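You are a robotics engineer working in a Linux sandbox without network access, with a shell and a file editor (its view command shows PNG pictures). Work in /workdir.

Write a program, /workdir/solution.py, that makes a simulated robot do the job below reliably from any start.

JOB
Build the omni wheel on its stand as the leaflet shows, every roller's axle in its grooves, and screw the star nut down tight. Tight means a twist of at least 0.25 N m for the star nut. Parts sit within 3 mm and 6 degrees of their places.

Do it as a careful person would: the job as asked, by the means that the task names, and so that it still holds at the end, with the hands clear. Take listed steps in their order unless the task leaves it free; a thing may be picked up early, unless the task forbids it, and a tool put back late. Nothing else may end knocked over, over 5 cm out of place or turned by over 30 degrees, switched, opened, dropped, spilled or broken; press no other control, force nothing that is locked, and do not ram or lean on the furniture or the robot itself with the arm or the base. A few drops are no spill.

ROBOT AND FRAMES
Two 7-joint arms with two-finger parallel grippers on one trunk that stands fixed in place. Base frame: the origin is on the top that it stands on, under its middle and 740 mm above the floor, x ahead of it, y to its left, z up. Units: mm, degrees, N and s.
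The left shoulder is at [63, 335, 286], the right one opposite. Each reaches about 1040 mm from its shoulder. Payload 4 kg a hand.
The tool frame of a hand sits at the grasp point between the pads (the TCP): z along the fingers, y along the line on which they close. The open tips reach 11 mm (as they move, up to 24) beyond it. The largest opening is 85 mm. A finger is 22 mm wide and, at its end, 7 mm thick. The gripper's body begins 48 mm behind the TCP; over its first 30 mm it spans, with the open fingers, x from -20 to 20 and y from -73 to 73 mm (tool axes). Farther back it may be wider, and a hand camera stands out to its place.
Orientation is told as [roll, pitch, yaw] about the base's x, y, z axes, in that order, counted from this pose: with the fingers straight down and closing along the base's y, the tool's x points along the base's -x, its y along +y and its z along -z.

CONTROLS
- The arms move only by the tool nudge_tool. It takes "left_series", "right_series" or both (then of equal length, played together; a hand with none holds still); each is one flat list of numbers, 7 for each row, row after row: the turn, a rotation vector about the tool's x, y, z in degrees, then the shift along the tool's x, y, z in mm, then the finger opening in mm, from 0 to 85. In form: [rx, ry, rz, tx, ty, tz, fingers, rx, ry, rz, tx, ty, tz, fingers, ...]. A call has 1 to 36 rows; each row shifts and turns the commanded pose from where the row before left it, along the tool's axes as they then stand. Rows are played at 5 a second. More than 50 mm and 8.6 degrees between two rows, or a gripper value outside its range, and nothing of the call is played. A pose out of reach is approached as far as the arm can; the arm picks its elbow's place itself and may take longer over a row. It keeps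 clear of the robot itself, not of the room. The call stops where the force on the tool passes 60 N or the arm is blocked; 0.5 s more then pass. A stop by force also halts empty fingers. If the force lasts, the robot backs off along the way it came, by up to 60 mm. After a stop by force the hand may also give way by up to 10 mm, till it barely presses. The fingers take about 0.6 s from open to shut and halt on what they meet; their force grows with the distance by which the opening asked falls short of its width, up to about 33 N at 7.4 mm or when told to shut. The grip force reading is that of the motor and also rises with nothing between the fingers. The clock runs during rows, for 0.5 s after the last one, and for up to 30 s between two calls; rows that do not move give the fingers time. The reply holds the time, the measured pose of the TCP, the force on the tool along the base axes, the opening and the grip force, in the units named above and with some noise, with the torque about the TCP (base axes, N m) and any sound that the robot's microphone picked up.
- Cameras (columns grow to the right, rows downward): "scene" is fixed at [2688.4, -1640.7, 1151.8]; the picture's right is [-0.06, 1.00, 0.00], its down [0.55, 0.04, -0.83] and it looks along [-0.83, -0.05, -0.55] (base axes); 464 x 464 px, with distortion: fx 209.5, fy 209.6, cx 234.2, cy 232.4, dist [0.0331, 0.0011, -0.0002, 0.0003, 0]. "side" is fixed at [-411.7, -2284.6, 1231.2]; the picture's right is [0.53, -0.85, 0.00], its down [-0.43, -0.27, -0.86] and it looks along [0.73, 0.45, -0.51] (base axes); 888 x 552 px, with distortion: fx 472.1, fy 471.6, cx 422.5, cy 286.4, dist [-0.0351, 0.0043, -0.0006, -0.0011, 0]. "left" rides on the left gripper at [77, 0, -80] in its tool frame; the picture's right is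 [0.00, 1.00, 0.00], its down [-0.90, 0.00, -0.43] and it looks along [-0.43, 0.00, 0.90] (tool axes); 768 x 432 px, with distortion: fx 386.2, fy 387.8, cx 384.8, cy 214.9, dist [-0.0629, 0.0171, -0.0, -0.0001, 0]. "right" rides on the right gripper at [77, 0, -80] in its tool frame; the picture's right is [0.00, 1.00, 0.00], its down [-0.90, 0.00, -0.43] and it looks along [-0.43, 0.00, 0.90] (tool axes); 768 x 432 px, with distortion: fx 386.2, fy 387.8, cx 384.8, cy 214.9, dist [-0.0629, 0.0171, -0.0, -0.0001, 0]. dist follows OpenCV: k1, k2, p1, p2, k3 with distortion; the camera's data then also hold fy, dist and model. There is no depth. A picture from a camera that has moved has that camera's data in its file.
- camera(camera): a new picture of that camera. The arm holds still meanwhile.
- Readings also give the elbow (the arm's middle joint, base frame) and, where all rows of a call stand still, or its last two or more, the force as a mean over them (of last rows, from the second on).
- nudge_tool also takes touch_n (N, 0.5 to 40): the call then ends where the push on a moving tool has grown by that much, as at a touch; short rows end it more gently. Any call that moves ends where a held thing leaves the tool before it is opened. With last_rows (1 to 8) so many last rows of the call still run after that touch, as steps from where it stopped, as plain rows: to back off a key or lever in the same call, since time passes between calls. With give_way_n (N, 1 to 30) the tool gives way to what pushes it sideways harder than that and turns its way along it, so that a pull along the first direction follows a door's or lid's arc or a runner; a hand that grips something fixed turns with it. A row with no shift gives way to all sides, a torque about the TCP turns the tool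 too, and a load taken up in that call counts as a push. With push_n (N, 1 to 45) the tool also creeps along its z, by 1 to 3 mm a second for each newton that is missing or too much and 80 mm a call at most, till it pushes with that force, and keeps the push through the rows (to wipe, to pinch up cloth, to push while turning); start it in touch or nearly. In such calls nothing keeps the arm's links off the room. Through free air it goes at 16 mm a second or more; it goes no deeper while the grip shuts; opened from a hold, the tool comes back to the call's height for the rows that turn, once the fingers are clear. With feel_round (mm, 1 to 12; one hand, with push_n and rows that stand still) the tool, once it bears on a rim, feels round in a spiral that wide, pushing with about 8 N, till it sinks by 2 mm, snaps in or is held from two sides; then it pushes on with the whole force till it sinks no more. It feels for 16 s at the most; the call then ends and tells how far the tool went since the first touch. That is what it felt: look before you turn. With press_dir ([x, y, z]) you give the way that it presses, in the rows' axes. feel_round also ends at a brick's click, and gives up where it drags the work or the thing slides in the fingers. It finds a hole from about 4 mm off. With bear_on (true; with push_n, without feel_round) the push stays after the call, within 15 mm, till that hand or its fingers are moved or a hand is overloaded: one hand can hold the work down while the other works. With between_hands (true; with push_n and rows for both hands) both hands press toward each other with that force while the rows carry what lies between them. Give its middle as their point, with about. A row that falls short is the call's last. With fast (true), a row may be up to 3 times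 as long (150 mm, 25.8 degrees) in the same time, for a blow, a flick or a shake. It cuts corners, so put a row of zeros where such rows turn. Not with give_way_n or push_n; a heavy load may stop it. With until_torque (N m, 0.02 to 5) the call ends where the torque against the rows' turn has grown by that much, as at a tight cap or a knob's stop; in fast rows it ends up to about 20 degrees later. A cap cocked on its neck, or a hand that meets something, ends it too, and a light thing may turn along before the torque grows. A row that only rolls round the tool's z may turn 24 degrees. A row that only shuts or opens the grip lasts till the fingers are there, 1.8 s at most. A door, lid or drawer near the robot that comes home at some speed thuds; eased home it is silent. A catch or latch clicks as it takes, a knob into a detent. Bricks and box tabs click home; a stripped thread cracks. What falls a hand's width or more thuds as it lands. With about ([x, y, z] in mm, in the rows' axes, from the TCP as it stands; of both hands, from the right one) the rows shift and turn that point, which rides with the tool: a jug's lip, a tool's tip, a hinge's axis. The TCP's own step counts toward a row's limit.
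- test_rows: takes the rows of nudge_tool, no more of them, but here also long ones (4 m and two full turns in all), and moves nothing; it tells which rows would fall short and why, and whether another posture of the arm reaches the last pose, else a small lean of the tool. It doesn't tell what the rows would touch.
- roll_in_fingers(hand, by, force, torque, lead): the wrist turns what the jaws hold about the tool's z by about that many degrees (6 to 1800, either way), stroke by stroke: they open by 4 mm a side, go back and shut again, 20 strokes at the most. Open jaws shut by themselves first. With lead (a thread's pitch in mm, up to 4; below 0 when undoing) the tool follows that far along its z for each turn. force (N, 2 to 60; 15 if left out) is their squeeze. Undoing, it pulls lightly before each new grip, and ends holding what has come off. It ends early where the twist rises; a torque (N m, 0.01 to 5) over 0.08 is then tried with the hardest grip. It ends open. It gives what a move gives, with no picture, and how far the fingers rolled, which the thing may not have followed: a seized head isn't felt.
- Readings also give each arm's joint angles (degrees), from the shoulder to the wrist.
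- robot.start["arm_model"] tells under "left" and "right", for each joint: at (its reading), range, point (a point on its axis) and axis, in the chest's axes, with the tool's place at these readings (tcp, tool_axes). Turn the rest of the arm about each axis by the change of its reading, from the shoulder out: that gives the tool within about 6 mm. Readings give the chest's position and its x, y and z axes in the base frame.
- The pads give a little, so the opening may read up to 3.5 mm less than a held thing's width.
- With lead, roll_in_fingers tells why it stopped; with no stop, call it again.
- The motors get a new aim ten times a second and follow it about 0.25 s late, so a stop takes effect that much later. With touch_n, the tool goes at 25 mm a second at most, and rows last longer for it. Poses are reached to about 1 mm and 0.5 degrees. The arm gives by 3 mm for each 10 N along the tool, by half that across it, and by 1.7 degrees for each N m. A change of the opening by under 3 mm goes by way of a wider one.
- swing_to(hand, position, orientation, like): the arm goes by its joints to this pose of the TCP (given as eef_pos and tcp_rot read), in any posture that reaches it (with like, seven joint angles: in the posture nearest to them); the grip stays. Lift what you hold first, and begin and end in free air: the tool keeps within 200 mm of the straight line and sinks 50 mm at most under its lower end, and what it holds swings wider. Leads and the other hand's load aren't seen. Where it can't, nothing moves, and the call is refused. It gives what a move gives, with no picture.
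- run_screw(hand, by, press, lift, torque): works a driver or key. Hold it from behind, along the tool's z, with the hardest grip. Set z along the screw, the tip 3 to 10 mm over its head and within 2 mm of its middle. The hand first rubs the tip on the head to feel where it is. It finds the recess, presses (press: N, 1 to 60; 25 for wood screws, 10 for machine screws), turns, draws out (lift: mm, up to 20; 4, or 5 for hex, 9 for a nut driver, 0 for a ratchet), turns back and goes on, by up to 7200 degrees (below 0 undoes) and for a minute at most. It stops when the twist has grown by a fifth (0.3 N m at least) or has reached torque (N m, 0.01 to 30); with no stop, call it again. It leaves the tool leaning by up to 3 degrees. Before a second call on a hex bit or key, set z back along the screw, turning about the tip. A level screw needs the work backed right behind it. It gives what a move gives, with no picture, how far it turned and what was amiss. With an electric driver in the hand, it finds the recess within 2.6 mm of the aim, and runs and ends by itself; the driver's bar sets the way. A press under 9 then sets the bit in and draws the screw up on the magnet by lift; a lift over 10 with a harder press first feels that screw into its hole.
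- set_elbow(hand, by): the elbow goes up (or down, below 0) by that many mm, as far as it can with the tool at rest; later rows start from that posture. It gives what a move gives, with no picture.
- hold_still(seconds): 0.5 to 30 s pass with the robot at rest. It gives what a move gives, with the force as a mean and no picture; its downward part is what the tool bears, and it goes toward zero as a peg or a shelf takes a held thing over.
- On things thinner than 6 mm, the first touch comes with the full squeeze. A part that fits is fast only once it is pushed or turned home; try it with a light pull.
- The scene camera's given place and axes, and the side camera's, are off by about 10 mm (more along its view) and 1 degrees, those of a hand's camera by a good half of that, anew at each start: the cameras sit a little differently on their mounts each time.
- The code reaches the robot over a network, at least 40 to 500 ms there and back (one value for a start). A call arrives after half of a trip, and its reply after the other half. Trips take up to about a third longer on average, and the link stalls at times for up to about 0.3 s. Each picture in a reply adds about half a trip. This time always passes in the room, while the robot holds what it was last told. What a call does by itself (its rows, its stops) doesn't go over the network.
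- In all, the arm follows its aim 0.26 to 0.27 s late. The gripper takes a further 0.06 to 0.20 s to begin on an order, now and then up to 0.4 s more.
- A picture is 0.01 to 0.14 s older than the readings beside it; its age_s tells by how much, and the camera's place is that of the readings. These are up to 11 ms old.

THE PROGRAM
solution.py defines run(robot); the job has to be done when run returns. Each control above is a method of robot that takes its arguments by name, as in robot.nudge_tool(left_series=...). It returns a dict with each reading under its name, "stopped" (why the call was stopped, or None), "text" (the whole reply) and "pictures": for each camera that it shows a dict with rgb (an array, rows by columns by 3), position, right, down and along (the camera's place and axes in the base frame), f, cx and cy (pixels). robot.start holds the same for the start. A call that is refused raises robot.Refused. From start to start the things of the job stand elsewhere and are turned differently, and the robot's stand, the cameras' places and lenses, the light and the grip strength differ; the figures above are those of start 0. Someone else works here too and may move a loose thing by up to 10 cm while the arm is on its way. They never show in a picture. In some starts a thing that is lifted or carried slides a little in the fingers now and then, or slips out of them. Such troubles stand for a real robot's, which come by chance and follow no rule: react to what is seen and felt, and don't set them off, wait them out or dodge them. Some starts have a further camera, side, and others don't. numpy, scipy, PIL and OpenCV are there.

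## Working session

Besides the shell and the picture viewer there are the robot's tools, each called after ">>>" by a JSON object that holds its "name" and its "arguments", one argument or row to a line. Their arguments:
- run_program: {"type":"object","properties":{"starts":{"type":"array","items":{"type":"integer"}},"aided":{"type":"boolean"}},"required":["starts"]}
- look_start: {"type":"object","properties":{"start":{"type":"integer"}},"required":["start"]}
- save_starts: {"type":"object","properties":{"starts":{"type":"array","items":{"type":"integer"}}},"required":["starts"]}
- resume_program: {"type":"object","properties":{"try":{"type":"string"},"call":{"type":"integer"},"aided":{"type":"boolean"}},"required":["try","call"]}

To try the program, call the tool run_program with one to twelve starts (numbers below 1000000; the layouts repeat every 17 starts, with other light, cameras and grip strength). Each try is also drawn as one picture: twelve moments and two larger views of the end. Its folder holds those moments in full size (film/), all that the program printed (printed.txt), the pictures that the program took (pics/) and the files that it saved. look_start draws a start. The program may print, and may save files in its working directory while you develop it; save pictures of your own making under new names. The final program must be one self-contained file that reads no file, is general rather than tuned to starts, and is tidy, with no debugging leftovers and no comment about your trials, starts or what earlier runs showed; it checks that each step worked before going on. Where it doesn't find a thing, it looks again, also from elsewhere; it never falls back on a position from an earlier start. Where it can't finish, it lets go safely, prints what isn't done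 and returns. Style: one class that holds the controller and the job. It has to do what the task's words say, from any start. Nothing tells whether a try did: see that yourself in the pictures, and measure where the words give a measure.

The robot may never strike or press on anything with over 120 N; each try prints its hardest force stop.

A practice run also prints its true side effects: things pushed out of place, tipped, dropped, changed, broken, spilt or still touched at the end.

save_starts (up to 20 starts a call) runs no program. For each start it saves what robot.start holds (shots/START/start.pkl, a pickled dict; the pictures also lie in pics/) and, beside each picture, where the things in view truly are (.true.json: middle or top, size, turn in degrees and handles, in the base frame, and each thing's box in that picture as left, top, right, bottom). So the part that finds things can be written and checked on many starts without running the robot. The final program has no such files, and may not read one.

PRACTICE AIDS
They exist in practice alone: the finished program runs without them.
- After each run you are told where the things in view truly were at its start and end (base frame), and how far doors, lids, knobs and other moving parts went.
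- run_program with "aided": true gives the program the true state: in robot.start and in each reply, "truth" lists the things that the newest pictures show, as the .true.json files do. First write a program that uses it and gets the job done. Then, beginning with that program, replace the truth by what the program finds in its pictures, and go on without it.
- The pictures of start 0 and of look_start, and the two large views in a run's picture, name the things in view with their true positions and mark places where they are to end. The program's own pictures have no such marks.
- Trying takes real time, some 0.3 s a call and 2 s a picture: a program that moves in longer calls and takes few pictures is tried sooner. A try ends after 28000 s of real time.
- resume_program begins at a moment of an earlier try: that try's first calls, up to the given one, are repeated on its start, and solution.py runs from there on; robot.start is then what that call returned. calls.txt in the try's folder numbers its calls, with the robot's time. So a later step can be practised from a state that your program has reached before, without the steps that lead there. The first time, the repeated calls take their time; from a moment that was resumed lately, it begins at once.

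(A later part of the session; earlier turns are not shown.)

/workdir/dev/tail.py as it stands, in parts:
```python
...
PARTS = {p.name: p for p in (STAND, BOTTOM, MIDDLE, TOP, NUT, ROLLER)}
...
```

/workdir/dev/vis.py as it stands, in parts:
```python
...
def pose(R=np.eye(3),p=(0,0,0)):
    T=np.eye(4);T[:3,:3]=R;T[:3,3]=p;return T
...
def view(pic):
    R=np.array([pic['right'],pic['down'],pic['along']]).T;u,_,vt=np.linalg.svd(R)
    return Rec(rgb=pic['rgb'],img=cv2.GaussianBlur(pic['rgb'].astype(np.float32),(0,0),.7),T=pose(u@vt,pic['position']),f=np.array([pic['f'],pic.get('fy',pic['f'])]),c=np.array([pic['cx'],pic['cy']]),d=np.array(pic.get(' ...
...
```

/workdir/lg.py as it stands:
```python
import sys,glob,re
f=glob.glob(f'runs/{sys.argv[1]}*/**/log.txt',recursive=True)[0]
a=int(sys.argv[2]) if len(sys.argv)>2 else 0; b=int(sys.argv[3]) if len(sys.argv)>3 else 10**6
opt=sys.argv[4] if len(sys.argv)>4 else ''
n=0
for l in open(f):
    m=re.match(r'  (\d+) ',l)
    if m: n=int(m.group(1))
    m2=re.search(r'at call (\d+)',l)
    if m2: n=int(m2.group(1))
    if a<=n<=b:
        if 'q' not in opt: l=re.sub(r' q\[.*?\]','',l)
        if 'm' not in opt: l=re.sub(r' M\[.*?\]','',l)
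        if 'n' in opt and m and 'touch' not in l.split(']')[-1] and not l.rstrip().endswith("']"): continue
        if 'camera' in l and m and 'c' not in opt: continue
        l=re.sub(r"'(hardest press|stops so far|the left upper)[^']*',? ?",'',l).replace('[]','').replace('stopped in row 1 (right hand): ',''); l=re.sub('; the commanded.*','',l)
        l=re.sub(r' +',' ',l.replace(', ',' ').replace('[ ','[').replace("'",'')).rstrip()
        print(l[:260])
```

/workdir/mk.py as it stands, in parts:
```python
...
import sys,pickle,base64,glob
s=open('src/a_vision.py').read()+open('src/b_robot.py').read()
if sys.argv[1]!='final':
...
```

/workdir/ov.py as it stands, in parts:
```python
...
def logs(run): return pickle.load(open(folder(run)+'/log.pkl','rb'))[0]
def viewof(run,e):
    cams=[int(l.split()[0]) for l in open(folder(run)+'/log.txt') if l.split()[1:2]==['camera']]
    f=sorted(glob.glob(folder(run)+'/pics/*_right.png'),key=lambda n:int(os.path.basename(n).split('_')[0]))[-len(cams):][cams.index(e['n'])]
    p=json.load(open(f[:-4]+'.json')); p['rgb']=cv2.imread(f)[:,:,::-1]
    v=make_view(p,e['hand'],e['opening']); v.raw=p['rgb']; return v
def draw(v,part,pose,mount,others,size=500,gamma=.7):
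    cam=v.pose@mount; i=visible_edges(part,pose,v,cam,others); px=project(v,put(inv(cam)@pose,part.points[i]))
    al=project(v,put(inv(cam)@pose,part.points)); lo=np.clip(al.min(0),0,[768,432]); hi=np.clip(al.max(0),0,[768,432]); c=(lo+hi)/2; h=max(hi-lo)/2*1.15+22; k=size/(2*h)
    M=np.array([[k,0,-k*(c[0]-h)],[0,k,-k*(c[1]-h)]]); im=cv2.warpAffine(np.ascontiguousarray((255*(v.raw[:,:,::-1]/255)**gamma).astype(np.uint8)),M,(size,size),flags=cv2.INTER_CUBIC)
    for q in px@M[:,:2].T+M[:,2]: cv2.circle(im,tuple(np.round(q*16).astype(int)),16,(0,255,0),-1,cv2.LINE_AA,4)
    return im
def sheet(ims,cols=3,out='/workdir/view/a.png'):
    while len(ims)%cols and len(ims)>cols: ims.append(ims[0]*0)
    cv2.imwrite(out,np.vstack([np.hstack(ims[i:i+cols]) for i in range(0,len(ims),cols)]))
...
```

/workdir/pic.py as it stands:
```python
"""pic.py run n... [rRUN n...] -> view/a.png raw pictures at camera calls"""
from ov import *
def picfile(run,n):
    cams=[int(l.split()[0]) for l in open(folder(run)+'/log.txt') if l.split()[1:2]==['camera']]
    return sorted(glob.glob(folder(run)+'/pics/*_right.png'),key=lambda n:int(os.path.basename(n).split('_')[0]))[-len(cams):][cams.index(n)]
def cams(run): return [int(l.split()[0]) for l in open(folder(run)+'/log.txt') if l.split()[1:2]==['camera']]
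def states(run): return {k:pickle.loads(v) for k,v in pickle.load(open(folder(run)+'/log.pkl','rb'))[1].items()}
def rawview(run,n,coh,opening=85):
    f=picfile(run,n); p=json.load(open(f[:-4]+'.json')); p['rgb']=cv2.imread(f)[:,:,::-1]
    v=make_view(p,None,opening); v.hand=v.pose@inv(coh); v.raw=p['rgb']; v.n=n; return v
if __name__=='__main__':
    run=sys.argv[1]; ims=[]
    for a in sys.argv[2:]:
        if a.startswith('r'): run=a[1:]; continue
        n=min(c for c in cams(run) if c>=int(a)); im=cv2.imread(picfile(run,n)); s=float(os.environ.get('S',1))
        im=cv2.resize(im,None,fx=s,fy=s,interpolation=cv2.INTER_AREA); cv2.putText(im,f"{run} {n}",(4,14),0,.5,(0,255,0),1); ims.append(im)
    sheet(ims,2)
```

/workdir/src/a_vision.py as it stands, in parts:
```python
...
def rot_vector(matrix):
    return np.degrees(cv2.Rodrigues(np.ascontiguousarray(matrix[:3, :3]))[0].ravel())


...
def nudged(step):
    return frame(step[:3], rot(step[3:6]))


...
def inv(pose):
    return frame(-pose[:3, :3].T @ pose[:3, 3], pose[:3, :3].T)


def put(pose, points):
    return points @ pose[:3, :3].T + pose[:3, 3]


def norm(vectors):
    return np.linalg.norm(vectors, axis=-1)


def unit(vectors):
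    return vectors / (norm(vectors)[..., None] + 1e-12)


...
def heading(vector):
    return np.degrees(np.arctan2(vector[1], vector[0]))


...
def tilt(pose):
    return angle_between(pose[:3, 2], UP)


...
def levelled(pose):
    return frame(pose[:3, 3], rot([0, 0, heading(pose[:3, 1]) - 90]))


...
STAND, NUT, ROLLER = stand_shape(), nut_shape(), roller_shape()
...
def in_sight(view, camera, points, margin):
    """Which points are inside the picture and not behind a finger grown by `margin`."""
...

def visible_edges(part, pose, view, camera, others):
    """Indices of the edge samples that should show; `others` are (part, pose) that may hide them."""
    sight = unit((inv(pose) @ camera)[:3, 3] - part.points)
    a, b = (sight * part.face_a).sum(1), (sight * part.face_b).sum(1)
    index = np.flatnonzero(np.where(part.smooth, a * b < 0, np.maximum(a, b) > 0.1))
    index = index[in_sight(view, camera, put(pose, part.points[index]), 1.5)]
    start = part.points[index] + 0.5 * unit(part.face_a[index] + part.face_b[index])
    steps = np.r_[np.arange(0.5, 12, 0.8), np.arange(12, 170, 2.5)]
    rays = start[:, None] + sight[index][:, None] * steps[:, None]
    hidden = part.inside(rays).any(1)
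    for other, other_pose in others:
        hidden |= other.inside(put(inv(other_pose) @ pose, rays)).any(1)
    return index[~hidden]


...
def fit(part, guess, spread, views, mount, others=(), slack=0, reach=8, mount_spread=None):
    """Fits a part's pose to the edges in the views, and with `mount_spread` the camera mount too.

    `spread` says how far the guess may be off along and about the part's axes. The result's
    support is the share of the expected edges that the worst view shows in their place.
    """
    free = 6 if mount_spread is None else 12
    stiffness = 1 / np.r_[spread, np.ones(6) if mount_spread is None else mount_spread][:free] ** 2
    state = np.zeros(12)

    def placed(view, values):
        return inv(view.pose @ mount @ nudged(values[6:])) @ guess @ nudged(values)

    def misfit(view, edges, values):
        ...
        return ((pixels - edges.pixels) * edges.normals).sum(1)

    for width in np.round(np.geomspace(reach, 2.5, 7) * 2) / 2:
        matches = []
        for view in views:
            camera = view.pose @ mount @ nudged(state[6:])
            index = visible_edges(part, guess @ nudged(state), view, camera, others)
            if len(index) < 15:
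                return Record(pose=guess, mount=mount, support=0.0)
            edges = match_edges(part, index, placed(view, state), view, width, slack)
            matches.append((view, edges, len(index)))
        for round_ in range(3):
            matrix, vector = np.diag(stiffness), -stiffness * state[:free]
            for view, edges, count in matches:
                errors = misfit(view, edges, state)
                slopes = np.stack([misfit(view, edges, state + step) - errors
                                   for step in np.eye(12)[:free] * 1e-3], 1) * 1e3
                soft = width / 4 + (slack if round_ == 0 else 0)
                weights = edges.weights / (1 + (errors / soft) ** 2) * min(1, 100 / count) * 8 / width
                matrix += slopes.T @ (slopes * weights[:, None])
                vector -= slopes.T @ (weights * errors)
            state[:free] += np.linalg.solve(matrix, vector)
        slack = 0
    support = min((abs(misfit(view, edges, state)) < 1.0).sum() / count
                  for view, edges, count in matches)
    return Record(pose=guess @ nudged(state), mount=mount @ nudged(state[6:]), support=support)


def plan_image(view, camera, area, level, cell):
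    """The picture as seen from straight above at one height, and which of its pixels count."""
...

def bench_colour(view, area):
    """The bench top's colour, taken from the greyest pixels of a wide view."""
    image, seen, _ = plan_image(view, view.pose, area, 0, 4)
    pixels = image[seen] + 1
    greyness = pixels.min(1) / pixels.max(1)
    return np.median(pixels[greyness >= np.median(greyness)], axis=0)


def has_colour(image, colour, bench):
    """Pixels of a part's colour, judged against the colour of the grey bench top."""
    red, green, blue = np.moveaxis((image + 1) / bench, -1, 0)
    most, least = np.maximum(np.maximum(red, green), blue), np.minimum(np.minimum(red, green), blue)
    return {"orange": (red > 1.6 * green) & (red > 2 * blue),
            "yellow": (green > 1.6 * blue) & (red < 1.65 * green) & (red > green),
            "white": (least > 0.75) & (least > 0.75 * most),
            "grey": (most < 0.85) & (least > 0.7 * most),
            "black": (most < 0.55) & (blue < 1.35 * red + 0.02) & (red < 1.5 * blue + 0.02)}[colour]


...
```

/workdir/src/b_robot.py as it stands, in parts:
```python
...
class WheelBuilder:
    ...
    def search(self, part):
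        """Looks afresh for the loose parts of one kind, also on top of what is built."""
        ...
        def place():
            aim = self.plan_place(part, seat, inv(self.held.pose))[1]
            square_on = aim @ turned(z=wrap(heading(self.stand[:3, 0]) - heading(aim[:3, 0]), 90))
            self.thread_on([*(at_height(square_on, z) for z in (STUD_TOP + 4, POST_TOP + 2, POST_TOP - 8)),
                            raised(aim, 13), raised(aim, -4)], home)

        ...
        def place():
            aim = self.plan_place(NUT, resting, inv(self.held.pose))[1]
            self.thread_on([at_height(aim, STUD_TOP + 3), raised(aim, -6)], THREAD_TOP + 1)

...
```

```bash
cd /workdir && for s in 24 22; do grep -B1 -m1 "Refused" runs/013_start$s/log.txt | python3 -c "
import sys,re
for l in sys.stdin: print(re.sub(r'(\d+\.\d)\d+',r'\1',l)[:330].strip())"; done; python3 lg.py 013_start24 189 232 q | cut -c1-170 | grep -v "fit roller" | head -40; python3 lg.py 013_start24 1 2 q | cut -c1-200
```

```text
37 nudge3  t105.8 [509.1, -357.3, 224.4] [-0.1, 29.7, -83.7] F[-0.4, 0.2, -1.9] M[0.0, 0.0, 0.0] w58.9 q[-22, 32, -1, 86, -26, 78, 127]
!! Refused swing_to it found no way there; nothing moved {'hand': 'right', 'position': [490.5, -77.9, 225.0], 'orientation': [0.0, 29.8, 85.4], 'like': [42.9, 45.2, 0.0, 61.1, 19.6, 96.1, -139.3]} (call 37)
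349 nudge3  t714.6 [222.9, -374.7, 225.4] [5.2, 49.8, -80.0] F[0.0, -0.6, -0.6] M[-0.0, 0.0, 0.0] w61.7 q[-88, 26, -39, 123, -14, 77, 152]
!! Refused swing_to it found no way there; nothing moved {'hand': 'right', 'position': [470.0, -276.0, 225.0], 'orientation': [2.6, -0.0, 29.6], 'like': [5.4, 19.0, 0.0, 99.3, -2.7, 62.6, -154.5]} (call 349)
 189 nudge6 t438.6 [509.8 -361.1 122.2] [0.0 29.8 -83.5] F[0.3 -0.2 -1.5] w59.1 q[-23 40 -2 93 -28 64 134]
 fit orange plate [508.5 -355.4 96.6] h6.4 t0.2 d[-0.1 0.9 0.4][0.2 0. -0.2] s0.99
grasp -> True
thread_on [ np.float64(41.8)] at call 190
 191 nudge3 t440.5 [511.0 -360.3 225.3] [0.0 29.8 -83.5] F[-0.8 -0.3 -1.4] w59.1 q[-23 32 -2 86 -26 78 126]
!! Refused swing_to it found no way there; nothing moved {hand: right position: [490.5254190112229 -78.01333148104413 225.0] orientation: [0.06514322416586697 29.82187957
 192 nudge22 t444.1 [498.7 -205.8 226.9] [0.5 29.8 7.5] F[-1.0 2.1 0.1] w0.0 q[6 48 -17 58 6 105 166] stopped in row 14 (right hand): the held thing left the tool
!! Mishap the orange plate slipped (call 192)
free_hand [] at call 192
let_go [16.0 40] at call 192
 193 nudge3 t445.9 [498.9 -209.8 227.0] [0.3 29.8 7.0] F[0.6 -0.5 -0.2] w15.9 q[6 48 -17 58 6 105 166]
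 194 nudge4 t447.5 [518.7 -207.5 261.8] [0.2 29.8 7.0] F[-0.5 0.4 -0.5] w15.9 q[7 50 -17 47 6 114 167]
see_on_stand [orange plate np.float64(37.8) np.float64(44.8)] at call 194
 195 swing0 t459.9 [455.4 -84.3 225.2] [0.3 24.7 -179.7] F[-0.2 0.6 -0.1] w15.9 q[43 15 0 111 27 38 -62]
 196 nudge4 t461.5 [455.1 -83.3 188.2] [-0.5 25.3 179.6] F[-1.0 0.1 0.6] w84.7 q[45 18 2 116 32 31 -68]
 fit orange plate [490.4 -84.1 50.5] h84.3 t0.8 d[-0. -0.4 8.7][0.3 0.7 -1.1] s0.08
 198 nudge1 t463.0 [455.7 -84.3 225.5] [-0.5 25.4 179.6] F[0.6 -0.5 -0.1] w84.7 q[43 15 0 112 28 37 -63]
 199 swing0 t464.3 [495.6 -84.3 224.6] [0.1 25.2 179.9] F[-0.2 -0.2 -0.1] w84.7 q[39 18 0 106 26 38 -57]
 200 nudge4 t465.9 [494.4 -83.3 187.4] [0.0 24.8 179.9] F[0.1 -0.2 0.1] w84.7 q[40 22 2 110 28 32 -61]
 fit orange plate [489.6 -82. 44.6] h85.8 t3.4 d[2. 0.6 2.8][-3.3 1.1 0.4] s0.12
!! see_on_stand -> None (call 201)
search [orange plate] at call 201
 202 nudge1 t467.4 [494.7 -84.0 225.5] [-0.1 24.8 179.8] F[0.1 0.4 0.7] w84.7 q[38 18 0 106 25 38 -56]
 203 swing0 t468.7 [456.0 -83.6 267.8] [-0.1 24.9 179.9] F[0.6 0.3 -0.5] w84.7 q[41 12 -2 107 24 45 -58]
 204 nudge4 t470.2 [456.5 -84.3 266.4] [-0.1 25.0 179.9] F[0.6 0.3 0.2] w84.7 q[41 12 -2 107 24 45 -58]
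survey [] at call 205
 206 swing0 t473.8 [526.9 -200.3 335.8] [0.1 24.9 179.8] F[-0.1 0.2 0.7] w84.7 q[23 8 2 98 11 51 -26]
 207 nudge4 t475.4 [525.8 -199.8 334.7] [0.1 25.0 -179.7] F[0.1 -0.7 -0.5] w84.7 q[23 8 2 98 11 51 -26]
 fit orange plate [473.7 -242.4 -0.4] h66.7 t0.8 d[-1.3 1.9 -7.4][0.8 0.1 -0.2] s0.94
 209 swing0 t478.9 [727.1 -200.2 335.5] [0.1 24.9 179.7] F[-1.2 0.0 0.3] w84.7 q[14 34 0 58 6 63 -16]
 210 nudge4 t480.5 [726.9 -200.1 335.8] [0.1 24.9 -179.7] F[0.0 0.5 1.3] w84.7 q[13 34 0 59 6 63 -15]
 212 swing0 t484.9 [236.4 -210.4 335.4] [-0.1 24.9 -180.0] F[0.3 -0.8 1.0] w84.7 q[73 -26 2 125 26 74 -76]
 213 nudge4 t486.5 [236.6 -210.2 335.4] [0.0 24.9 -179.9] F[-0.1 0.4 -0.8] w84.7 q[73 -26 2 125 26 74 -76]
 fit orange plate [474.2 -243.1 -1.9] h66.9 t0.3 d[0.6 -4.3 -8.9][-0.1 -0.2 -0. ] s0.96
fetch [orange plate ] at call 214
 215 swing0 t491.8 [493.7 -199.2 224.8] [1.0 30.3 67.4] F[0.4 -0.3 0.0] w84.7 q[30 41 2 70 17 94 -143]
 216 nudge7 t494.0 [493.4 -197.8 99.3] [0.8 29.9 66.7] F[0.3 -0.2 -0.5] w73.8 q[30 49 2 78 17 77 -149]
 fit orange plate [474.8 -242.8 -0.2] h66.7 t0.2 d[0.1 -1.1 0.2][-0.6 -0.2 0. ] s0.96
grasp [orange plate ] at call 217
 218 nudge3 t495.8 [484.7 -221.8 55.2] [0.2 29.7 66.9] F[-0.1 0.5 -0.1] w73.8 q[29 51 3 85 18 68 -150]
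 1 nudge2 t1.2 [424.0 -413.7 342.9] [-0.1 -0.1 0.1] F[-0.1 -0.3 0.8] w85.2 q[42 15 71 92 -14 83 -150]
 2 swing0 t3.5 [424.0 -413.6 342.9] [0.0 -0.1 0.1] F[0.3 0.3 -0.5] w85.2 q[42 15 71 92 -14 83 -150]
find_stand at call 2
```

```bash
cd /workdir && python3 lg.py 013_start22 286 345 | cut -c1-150 | grep -B14 -A12 "grasp -> False" | head -50; python3 lg.py 013_start30 | cut -c1-150 | grep -B12 -A8 "grasp -> False"
```

```text
 fit roller [311.7 -226.7 29. ] h93.2 t5.5 d[-0.5 -1.4 1.3][3.9 0. 2.8] s0.62
grasp [roller ] at call 109
 110 nudge3 t253.7 [315.4 -220.5 74.6] [5.6 9.6 94.1] F[-0.3 -0.4 0.4] w76.3
 111 nudge1 {touch_n: 6} t255.7 [312.3 -224.9 43.9] [5.5 9.6 94.1] F[-1.0 0.2 -0.8] w76.3
 112 nudge2 t256.8 [312.0 -226.1 39.9] [5.6 9.6 94.1] F[0.2 -0.4 -0.4] w76.3
 113 nudge2 t257.8 [312.9 -224.6 39.2] [5.7 10.1 94.1] F[-0.2 -0.8 0.2] w76.3
 114 nudge3 t259.5 [313.1 -224.5 39.5] [5.6 10.1 94.0] F[0.6 0.3 2.0] w61.8
 115 nudge1 {touch_n: 15} t260.6 [313.2 -224.8 50.0] [5.2 10.2 93.9] F[0.7 0.3 -7.3] w61.8
 116 nudge3 t261.9 [313.2 -224.9 49.9] [5.3 10.1 94.0] F[0.5 0.7 -7.2] w61.8
 117 nudge1 {touch_n: 5} t263.2 [311.8 -224.0 44.0] [5.9 9.8 94.1] F[0.0 -0.7 -0.5] w61.8 the force on the tool changed by as much as was asked
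 118 nudge3 t265.3 [311.9 -223.7 43.9] [5.9 9.8 94.1] F[-0.1 0.2 0.7] w76.8
 119 nudge4 t266.8 [319.3 -207.0 120.3] [5.4 9.9 94.0] F[0.0 -0.6 0.1] w76.8
grasp -> False
 120 nudge3 t269.8 [321.4 -208.8 226.2] [5.2 9.8 94.1] F[0.6 -0.1 0.3] w76.8
 121 swing0 t279.7 [315.2 -116.3 224.8] [-5.3 0.2 -86.8] F[0.0 1.1 0.0] w76.8
 122 nudge6 t281.6 [315.9 -116.5 122.2] [-5.6 0.0 -86.8] F[-0.5 -0.3 0.4] w76.8
 124 nudge6 t283.8 [317.6 -224.6 128.5] [-5.5 0.2 -86.7] F[-0.1 0.5 -1.2] w76.8
 fit roller [310.5 -223.6 30.6] h95.4 t0.4 d[3.2 1.1 1.5][-5.1 -0. 2.2] s0.36
 fit roller [202.4 -171.7 25.7] h90.5 t0.6 d[0.3 -3.4 -0.3][-0.6 0. 0.5] s0.58
 126 nudge3 t289.6 [319.0 -228.4 222.7] [-5.3 0.3 -86.8] F[0.3 -1.0 -0.8] w76.8
 127 swing0 t300.1 [317.3 -356.3 225.1] [1.8 19.8 91.4] F[0.8 0.4 -0.8] w76.8
```

```bash
cd /workdir && cat > ov2.py <<'E'
"""ov2.py run n ... : two-view fits"""
from pic import *
run=sys.argv[1]; ims=[]
for a in sys.argv[2:]:
    if a.startswith('r'): run=a[1:]; continue
    e=[e for e in logs(run) if e['n']==int(a)][0]
    for x in (dict(e,n=e['first'][0],hand=e['first'][1],opening=e['first'][2]),e):
        im=draw(viewof(run,x),PARTS[e['part']],e['pose'],e['mount'],[(PARTS[n],p) for n,p in e['others']],330,.6)
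        cv2.putText(im,f"{run} {x['n']} s{e['support']:.2f}",(4,14),0,.5,(255,255,0),1); ims.append(im)
sheet(ims,4)
E
python3 - <<'E'
import sys; sys.path.insert(0,'/workdir')
from pic import *
np.set_printoptions(precision=1,suppress=True)
for s in (18,19,21,22,24,25,27,30):
    L=logs(f'013_start{s}')
    print(s,' '.join(f"{e['n']}:z{e['pose'][2,3]:.0f}t{tilt(e['pose']):.0f}s{e['support']*100:.0f}" for e in L if e['part']=='roller' and list(e['spread'][:3])==[6,6,6]))
E
python3 ov2.py 013_start30 109 125 r013_start22 $(python3 - <<'E'
import sys; sys.path.insert(0,'/workdir')
from pic import *
L=[e for e in logs('013_start22') if e['part']=='roller' and list(e['spread'][:3])==[6,6,6]]
print(*[e['n'] for e in sorted(L,key=lambda e:e['support'])[:4]])
E
)
```

```text
18 73:z29t0s75 100:z29t0s73 126:z29t0s70 152:z29t1s73 204:z28t1s70 231:z28t0s76 259:z29t2s73 285:z29t1s80
19 73:z29t0s69 100:z28t0s71 127:z29t0s69 154:z30t0s75 207:z29t1s68 234:z29t0s77 261:z28t1s85 287:z28t0s77
21 71:z29t1s90 99:z28t0s77 127:z29t0s80 156:z28t1s84 210:z29t1s59 216:z29t0s85 244:z29t0s78 273:z29t1s80 310:z26t0s0 316:z26t1s0 322:z38t0s10 328:z22t0s31 334:z1t4s64 340:z6t0s62 346:z32t1s15 352:z30t1s5 358:z11t2s39 364:z27t0s38 370:z28t0s69 404:z16t0s93
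22 73:z29t2s66 98:z29t7s63 113:z31t0s44 119:z29t3s64 148:z29t2s64 177:z30t3s25 183:z29t0s54 189:z29t1s55 195:z29t0s60 251:z29t1s59 257:z31t3s58 263:z29t1s72 292:z29t3s59 298:z29t3s54 304:z29t3s51 310:z29t3s56 316:z30t3s58 322:z29t3s54 328:z29t3s58 334:z29t1s60 340:z29t3s60 370:z29t3s62 406:z26t0s0 412:z26t0s0 418:z6t2s47 424:z7t1s19 430:z9t1s32 436:z53t1s15 442:z28t3s34 448:z29t1s69
24 260:z29t0s77 288:z29t0s73 315:z28t0s73 341:z28t0s74 394:z29t0s72 419:z29t0s66 446:z28t0s80 477:z29t0s65
25 71:z29t1s61 98:z29t2s56 104:z29t3s56 110:z29t1s65 136:z29t1s69 162:z29t1s62 213:z29t1s72 240:z29t2s55 246:z29t0s60 273:z29t1s58 279:z28t1s53 285:z29t0s57 291:z29t2s53 297:z29t0s56 303:z28t1s50 309:z29t2s64 336:z28t1s63
27 79:z29t0s69 106:z29t0s73 135:z29t1s62 165:z29t0s75 223:z29t2s85 257:z29t0s68 289:z29t1s81 317:z29t1s76
30 72:z29t3s22 78:z29t1s67 109:z29t5s62 125:z31t0s36 131:z29t2s66 157:z30t1s50 163:z29t0s67 191:z29t0s56 195:z29t0s54 201:z30t1s60 258:z29t0s56 264:z29t2s60 294:z29t2s61 325:z28t2s65 353:z29t2s66
```

View /workdir/view/a.png

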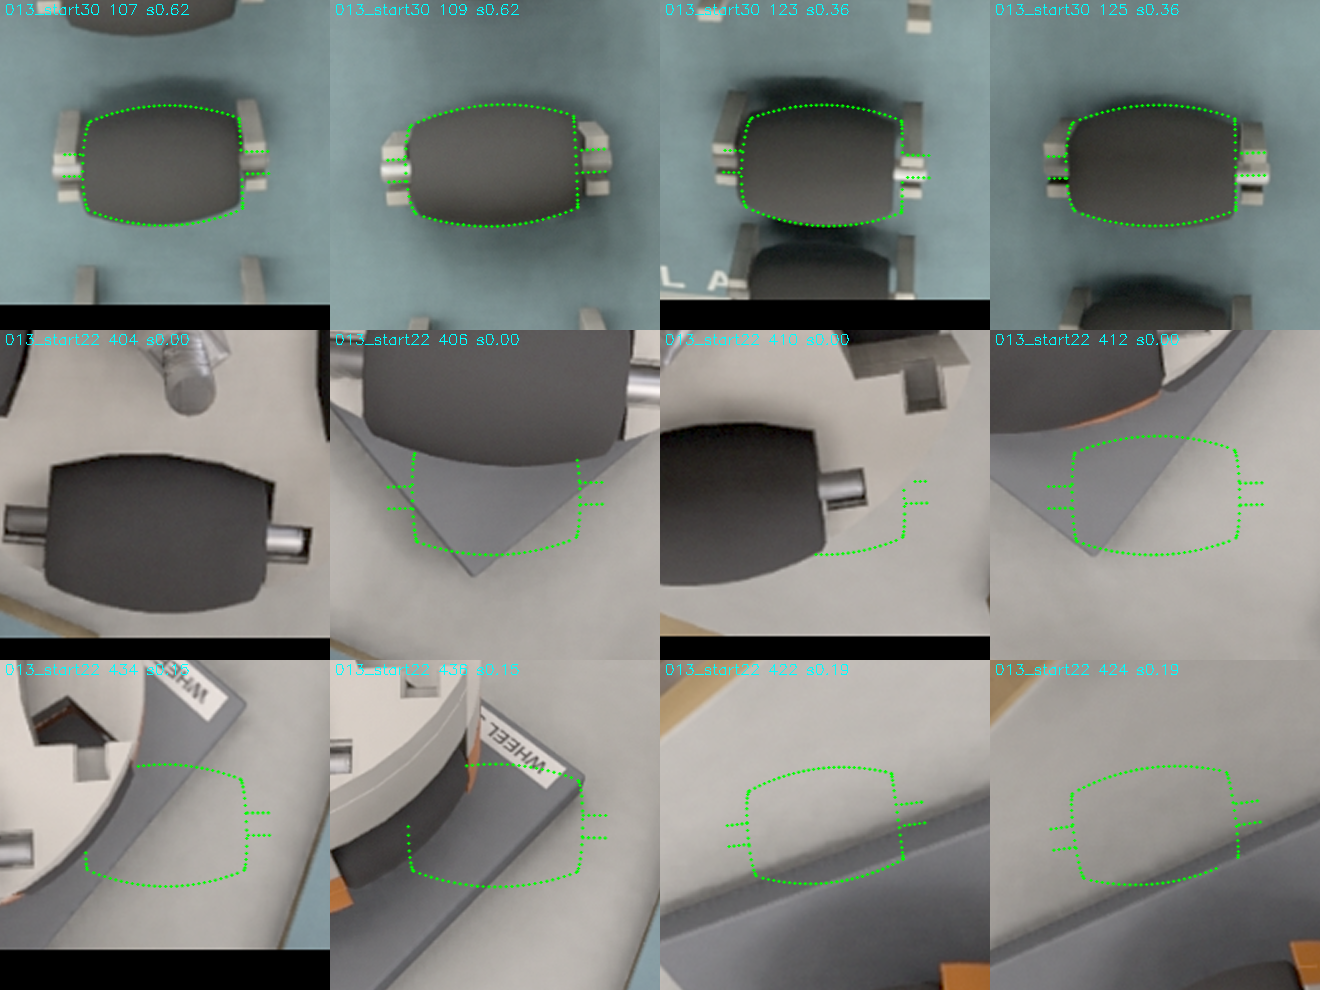

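```bash
cd /workdir && cat > dev/o6.py <<'E'
import sys; sys.path.insert(0,'/workdir')
from pic import *
np.set_printoptions(precision=2,suppress=True)
for s in (18,21,22,25,30):
    run=f'013_start{s}'
    L=[e for e in logs(run) if e['part']=='roller' and list(e['spread'][:3])==[6,6,6] and e['support']>.5 and abs(e['pose'][2,3]-29)<3][:4]
    print(s,'mount',L[0]['mount'][:3,3],rot_vector(L[0]['mount']))
    for e in L:
        vs=[viewof(run,dict(e,n=e['first'][0],hand=e['first'][1],opening=e['first'][2])),viewof(run,e)]
        g=levelled(e['pose'])
        a=[fit(ROLLER,g,[3,3,.3,.3,.01,3],[v],e['mount'],[],0,4) for v in vs]
        r=fit(ROLLER,g,[6,6,6,.3,.01,6],vs,e['mount'],[],0,5,mount_spread=[.01,.01,.01,.01,.01,3])
        print(f"  s{e['support']:.2f} singles {a[0].support:.2f} {a[1].support:.2f} diff {(inv(a[1].pose)@a[0].pose)[:3,3]} yaw {heading(a[0].pose[:3,0]):.1f} {heading(a[1].pose[:3,0]):.1f} | free roll {rot_vector(inv(e['mount'])@r.mount)[2]:.2f} s{r.support:.2f} yaw {heading(r.pose[:3,0]):.1f}")
E
python3 dev/o6.py
```

```text
18 mount [6.03 1.46 4.66] [-0.24  0.11  0.38]
  s0.75 singles 0.77 0.87 diff [-0.04  0.56 -0.24] yaw 86.0 86.3 | free roll -0.46 s0.77 yaw 86.7
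  s0.73 singles 0.74 0.80 diff [-0.22 -0.48  0.13] yaw 85.8 86.0 | free roll -0.27 s0.72 yaw 86.2
  s0.70 singles 0.74 0.81 diff [-0.32 -0.6   0.15] yaw 86.2 86.0 | free roll -0.35 s0.72 yaw 86.4
  s0.73 singles 0.75 0.81 diff [-0.17 -0.76  0.22] yaw 86.2 86.4 | free roll -0.41 s0.76 yaw 86.7
21 mount [ 1.44 -1.2  -5.2 ] [ 0.29 -0.42  0.16]
  s0.90 singles 0.92 0.93 diff [-0.06 -0.65 -0.31] yaw 88.8 89.0 | free roll -0.08 s0.88 yaw 89.1
  s0.77 singles 0.79 0.93 diff [-0.46  0.    0.05] yaw 88.5 88.6 | free roll 0.03 s0.76 yaw 88.5
  s0.80 singles 0.82 0.90 diff [-0.39 -0.36  0.09] yaw 88.5 88.6 | free roll -0.19 s0.82 yaw 88.9
  s0.84 singles 0.84 0.84 diff [-0.28 -0.33 -0.01] yaw 88.9 88.4 | free roll -0.18 s0.82 yaw 88.5
22 mount [-3.3  -1.92 -4.97] [0.07 0.03 1.1 ]
  s0.66 singles 0.77 0.90 diff [-0.12 -2.14  0.1 ] yaw 97.1 98.2 | free roll -1.18 s0.75 yaw 99.4
  s0.63 singles 0.72 0.90 diff [-0.21 -2.14 -0.07] yaw 98.8 98.1 | free roll -1.30 s0.68 yaw 99.4
  s0.64 singles 0.69 0.90 diff [-0.26 -1.98  0.18] yaw 98.9 98.3 | free roll -1.21 s0.69 yaw 99.5
  s0.64 singles 0.80 0.86 diff [-0.28 -1.87  0.13] yaw 98.2 98.9 | free roll -1.09 s0.77 yaw 99.6
25 mount [ 0.66 -1.64 -4.04] [-0.09  0.21 -1.2 ]
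  s0.61 singles 0.80 0.85 diff [ 0.19 -1.33 -0.26] yaw 92.3 92.3 | free roll 1.23 s0.78 yaw 91.0
  s0.56 singles 0.68 0.83 diff [-0.35  1.97  0.12] yaw 92.5 91.7 | free roll 1.16 s0.66 yaw 90.5
  s0.56 singles 0.73 0.82 diff [-0.33  2.05  0.07] yaw 91.9 91.8 | free roll 1.20 s0.73 yaw 90.6
  s0.65 singles 0.78 0.87 diff [-0.22  2.23  0.1 ] yaw 91.7 92.0 | free roll 1.33 s0.77 yaw 90.6
30 mount [ 4.62 -0.88  6.04] [-0.69  0.24  0.92]
  s0.67 singles 0.73 0.84 diff [-0.19 -1.55  0.12] yaw 92.9 92.4 | free roll -0.93 s0.69 yaw 93.3
  s0.62 singles 0.69 0.90 diff [-0.43 -1.66  0.1 ] yaw 92.2 92.0 | free roll -0.99 s0.70 yaw 93.1
  s0.66 singles 0.69 0.79 diff [-0.2  -1.36  0.18] yaw 92.6 92.2 | free roll -0.85 s0.70 yaw 93.4
  s0.67 singles 0.80 0.85 diff [ 0.05  0.75 -0.28] yaw 92.6 92.7 | free roll -0.69 s0.79 yaw 93.4
```

```bash
cd /workdir && python3 lg.py 013_start19 34 52 | cut -c1-150; cat > st.py <<'E'
import sys,glob,re,ast
from pic import *
np.set_printoptions(precision=1,suppress=True)
for f in sorted(glob.glob(f'runs/{sys.argv[1]}*/log.txt')):
    lines=open(f).read().split('\n'); th=[]; to=[]; lay=[]
    idx=[i for i,l in enumerate(lines) if 'at call' in l]
    for a,b in zip(idx,idx[1:]+[len(lines)]):
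        seg=lines[a+1:b]; calls=[re.search(r' t[\d.]+ (\[.*?\]) \[.*?\] F(\[.*?\])',l) for l in seg if 'nudge' in l]
        if not calls: continue
        z=[ast.literal_eval(m.group(1))[2] for m in calls]; F=max(norm(np.array(ast.literal_eval(m.group(2)))) for m in calls)
        if lines[a].startswith('thread_on'): th.append(f"{sum('camera' in l for l in seg)}x{'+fr' if any('feel_round' in l for l in seg) else ''} F{F:.0f}")
        if lines[a].startswith('touch_roller'): to.append(f"{z[-1]-(96.0 if z[-1]<115 else 132.0):.1f}")
        if lines[a].startswith('lay_roller'): lay.append(f"{len(calls)}/{F:.0f}")
    print(f.split('/')[1],'thread',th,'\n    touch',' '.join(to),'lay',' '.join(lay))
E
python3 st.py 013
```

```text
 34 nudge1 {touch_n: 15} t95.2 [493.2 -278.8 35.3] [0.3 29.7 -55.5] F[1.2 -0.1 -1.8] w58.9
 35 nudge3 t96.4 [493.2 -278.8 34.9] [0.3 29.7 -55.5] F[-0.8 -0.8 -1.5] w58.9
 36 nudge6 t98.2 [516.7 -313.9 123.1] [0.4 29.9 -55.6] F[0.2 0.1 -1.6] w58.9
 fit orange plate [514.3 -309.6 97.4] h34.4 t0.4 d[-0.7 -0.4 -0. ][-0. 0.1 0.1] s0.99
grasp -> True
thread_on [ np.float64(41.8)] at call 37
 38 nudge3 t99.7 [516.4 -313.3 225.9] [0.4 29.9 -55.6] F[0.1 -0.7 -1.8] w58.9
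 39 swing0 t102.4 [523.2 -110.1 225.1] [0.1 29.7 -86.8] F[0.3 0.3 -0.5] w58.9
 40 nudge5 t104.0 [522.9 -109.8 179.0] [-0.1 30.0 -86.8] F[-0.3 -0.1 -0.8] w58.9
 fit orange plate [522.9 -104.5 153.2] h3.3 t0.2 d[-0. -0. 0.][-0.1 -0. -0. ] s0.98
 42 nudge1 {touch_n: 8} t105.4 [523.6 -110.4 167.1] [0.3 30.3 -86.5] F[0.3 -0.6 -2.1] w58.9
 43 nudge1 {touch_n: 8} t106.8 [523.2 -110.9 145.5] [-0.1 30.0 -86.8] F[1.1 0.7 -0.9] w58.9
 44 nudge1 {touch_n: 8} t108.1 [523.3 -110.2 141.8] [-0.1 29.9 -86.8] F[-1.4 -0.7 -1.4] w58.9 the force on the tool changed by as much as was asked
 45 nudge3 t109.3 [523.3 -110.4 147.6] [0.0 30.0 -86.7] F[0.6 -0.3 -1.4] w58.9
 fit orange plate [523.5 -105. 121.6] h3.4 t0.0 d[0. -0. 0.1][-0.1 0. 0. ] s0.99
 47 nudge1 {touch_n: 8} t110.4 [524.2 -110.8 145.2] [0.0 30.0 -86.8] F[-0.5 -0.3 -1.2] w58.9
 48 nudge2 t111.4 [524.0 -110.7 145.2] [0.0 30.0 -86.8] F[0.5 -0.1 -2.8] w58.9
 49 nudge1 {touch_n: 8} t112.7 [523.3 -110.3 141.3] [0.1 29.9 -86.7] F[-1.2 -1.3 -1.3] w58.9 the force on the tool changed by as much as was asked
 50 nudge2 {push_n: 8 feel_round: 4 press_dir: [-0.4984877397538302 -0.0015130194862223321 0.8668954285766836]} t125.9 [522.3 -110.4 67.9] [0.6 29.6 -
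let_go [74] at call 50
 51 nudge3 t127.5 [522.3 -110.4 67.9] [0.6 29.6 -87.3] F[0.3 0.2 -1.5] w73.9
 52 nudge6 t129.3 [523.0 -152.0 142.0] [0.6 29.6 -87.3] F[0.0 0.7 -0.1] w73.9
see_on_stand [orange plate np.float64(37.8) np.float64(44.8)] at call 52
013_start18 thread ['1x F2', '1x F3', '1x F3'] 
    touch -1.1 -0.9 -0.2 -0.2 -0.3 0.0 0.1 -0.1 lay 5/1 5/2 5/1 6/2 6/1 5/2 5/1 6/2
013_start19 thread ['2x+fr F3', '1x F5', '1x F2', '1x F1'] 
    touch -1.0 -0.6 -0.2 -0.1 -0.3 -0.2 -0.1 -0.2 lay 5/1 5/1 6/1 5/2 6/1 5/2 5/1 5/1
013_start21 thread ['1x F4', '1x F4', '1x F2', '1x F1'] 
    touch -1.2 -1.0 -0.1 -0.2 -0.4 0.1 -0.1 -6.2 0.0 lay 7/1 6/1 8/1 6/1 7/1 8/2 5/1 1/1 8/2
013_start22 thread ['1x F5', '2x F4', '1x F2', '1x F2'] 
    touch -1.1 -1.1 -0.2 0.1 -0.1 -0.2 0.1 -0.3 lay 4/2 7/2 5/2 5/2 7/2 10/5 6/3 6/1
013_start24 thread ['0x F2', '0x F2', '0x F1', '0x F2', '0x F2', '1x F4', '1x F4', '1x F5', '1x F2'] 
    touch -1.2 -0.6 -0.2 0.0 -0.1 0.0 0.0 -0.2 lay 6/2 5/2 5/1 7/2 4/1 5/1 7/1 6/1
013_start25 thread ['1x F3', '1x F3', '1x F2', '1x F2'] 
    touch -1.0 -1.0 -0.2 -0.2 0.0 -0.3 -0.2 -0.2 lay 5/2 5/1 5/2 6/1 5/2 6/1 5/1 5/2
013_start27 thread ['2x F5', '1x F3', '1x F4'] 
    touch -1.0 -0.7 -0.1 -0.1 0.1 0.0 -0.1 0.0 lay 5/2 8/1 7/6 7/2 12/2 10/1 6/2 10/1
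013_start30 thread ['1x F3', '1x F4', '1x F3', '1x F2'] 
    touch -1.2 -0.6 0.0 0.4 -0.2 -0.2 -0.2 -0.3 lay 9/1 5/1 5/1 6/3 9/3 6/1 5/2 6/1
```

```bash
cd /workdir && python3 - <<'E'
a=open('src/a_vision.py').read()
old=a[a.index('def visible_edges'):a.index('    index = index[in_sight(view, camera, put(pose, part.points[index]), 1.5)]')]
new='''def facing_edges(part, pose, camera):
    """Indices of the edge samples turned towards the camera, and all samples' lines of sight."""
    sight = unit((inv(pose) @ camera)[:3, 3] - part.points)
    a, b = (sight * part.face_a).sum(1), (sight * part.face_b).sum(1)
    return np.flatnonzero(np.where(part.smooth, a * b < 0, np.maximum(a, b) > 0.1)), sight


def visible_edges(part, pose, view, camera, others):
    """Indices of the edge samples that should show; `others` are (part, pose) that may hide them."""
    index, sight = facing_edges(part, pose, camera)
'''
a=a.replace(old,new)
a=a.replace('''    support is the share of the expected edges that the worst view shows in their place.
''','''    support is the share of the expected edges that the worst view shows in their place; `shown`
    is the share of its edges that nothing hides in the last view.
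''')
a=a.replace("return Record(pose=guess, mount=mount, support=0.0)","return Record(pose=guess, mount=mount, support=0.0, shown=0.0)")
a=a.replace('''    return Record(pose=guess @ nudged(state), mount=mount @ nudged(state[6:]), support=support)
''','''    pose = guess @ nudged(state)
    return Record(pose=pose, mount=mount @ nudged(state[6:]), support=support,
                  shown=len(index) / len(facing_edges(part, pose, camera)[0]))
''')
old=a[a.index('def bench_colour'):a.index('def has_colour')]
a=a.replace(old,'''def bench_colour(view, area):
    """The bench top's colour, taken from the brighter half of a wide view."""
    image, seen, _ = plan_image(view, view.pose, area, 0, 4)
    pixels = image[seen] + 1
    return np.median(pixels[pixels.min(1) >= np.median(pixels.min(1))], axis=0)


''')
a=a.replace('"white": (least > 0.75) & (least > 0.75 * most)','"white": (least > 0.65) & (least > 0.75 * most)')
a=a.replace('"black": (most < 0.55) &','"black": (most < 0.65) &')
open('src/a_vision.py','w').write(a)
E
cat > dev/o7.py <<'E'
import sys; sys.path.insert(0,'/workdir')
from pic import *
np.set_printoptions(precision=2,suppress=True)
AREA=((100,1080),(-440,80))
for run in [f'013_start{s}' for s in (18,19,21,22,24,25,27,30)]+['010_start0','010_start3','010_start7','010_start9']:
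    S=states(run); st=S[sorted(S)[3]]; c=cams(run)
    b=bench_colour(rawview(run,c[0],st['camera_on_hand']),AREA); out=[]
    for n in c[4:7]:
        v=rawview(run,n,st['camera_on_hand']); out.append(bench_colour(v,AREA)/b)
    print(run,b.round(),*out)
E
python3 dev/o7.py; ls runs/013_start18
```

```text
013_start18 [127. 124. 117.] [1.09 1.09 1.09] [1.21 1.21 1.22] [1.06 1.07 1.08]
013_start19 [164. 161. 147.] [0.97 0.97 0.97] [0.92 0.92 0.92] [0.89 0.89 0.89]
013_start21 [184. 168. 154.] [0.98 0.98 0.98] [0.97 0.97 0.98] [0.9 0.9 0.9]
013_start22 [166. 158. 150.] [0.91 0.91 0.91] [0.85 0.85 0.85] [0.99 1.   1.  ]
013_start24 [156. 147. 133.] [1.09 1.09 1.09] [1.09 1.09 1.1 ] [1. 1. 1.]
013_start25 [172. 166. 156.] [0.96 0.96 0.96] [1.08 1.07 1.05] [1.08 1.09 1.09]
013_start27 [154. 137. 124.] [1.04 1.04 1.04] [1.02 1.   0.98] [0.98 0.99 0.99]
013_start30 [175. 173. 155.] [0.95 0.95 0.95] [0.93 0.92 0.92] [0.9 0.9 0.9]
010_start0 [153. 146. 136.] [1.03 1.03 1.03] [1.2  1.18 1.16] [1.08 1.08 1.08]
010_start3 [192. 182. 165.] [0.92 0.91 0.91] [0.93 0.93 0.94] [0.94 0.94 0.94]
010_start7 [120. 117. 115.] [1.11 1.11 1.12] [0.89 0.89 0.89] [1.23 1.23 1.23]
010_start9 [156. 151. 147.] [1.02 1.02 1.02] [0.95 0.95 0.95] [1.01 1.02 1.02]
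calls.txt
film
film.png
log.pkl
log.txt
pics
printed.txt
solution.py
```

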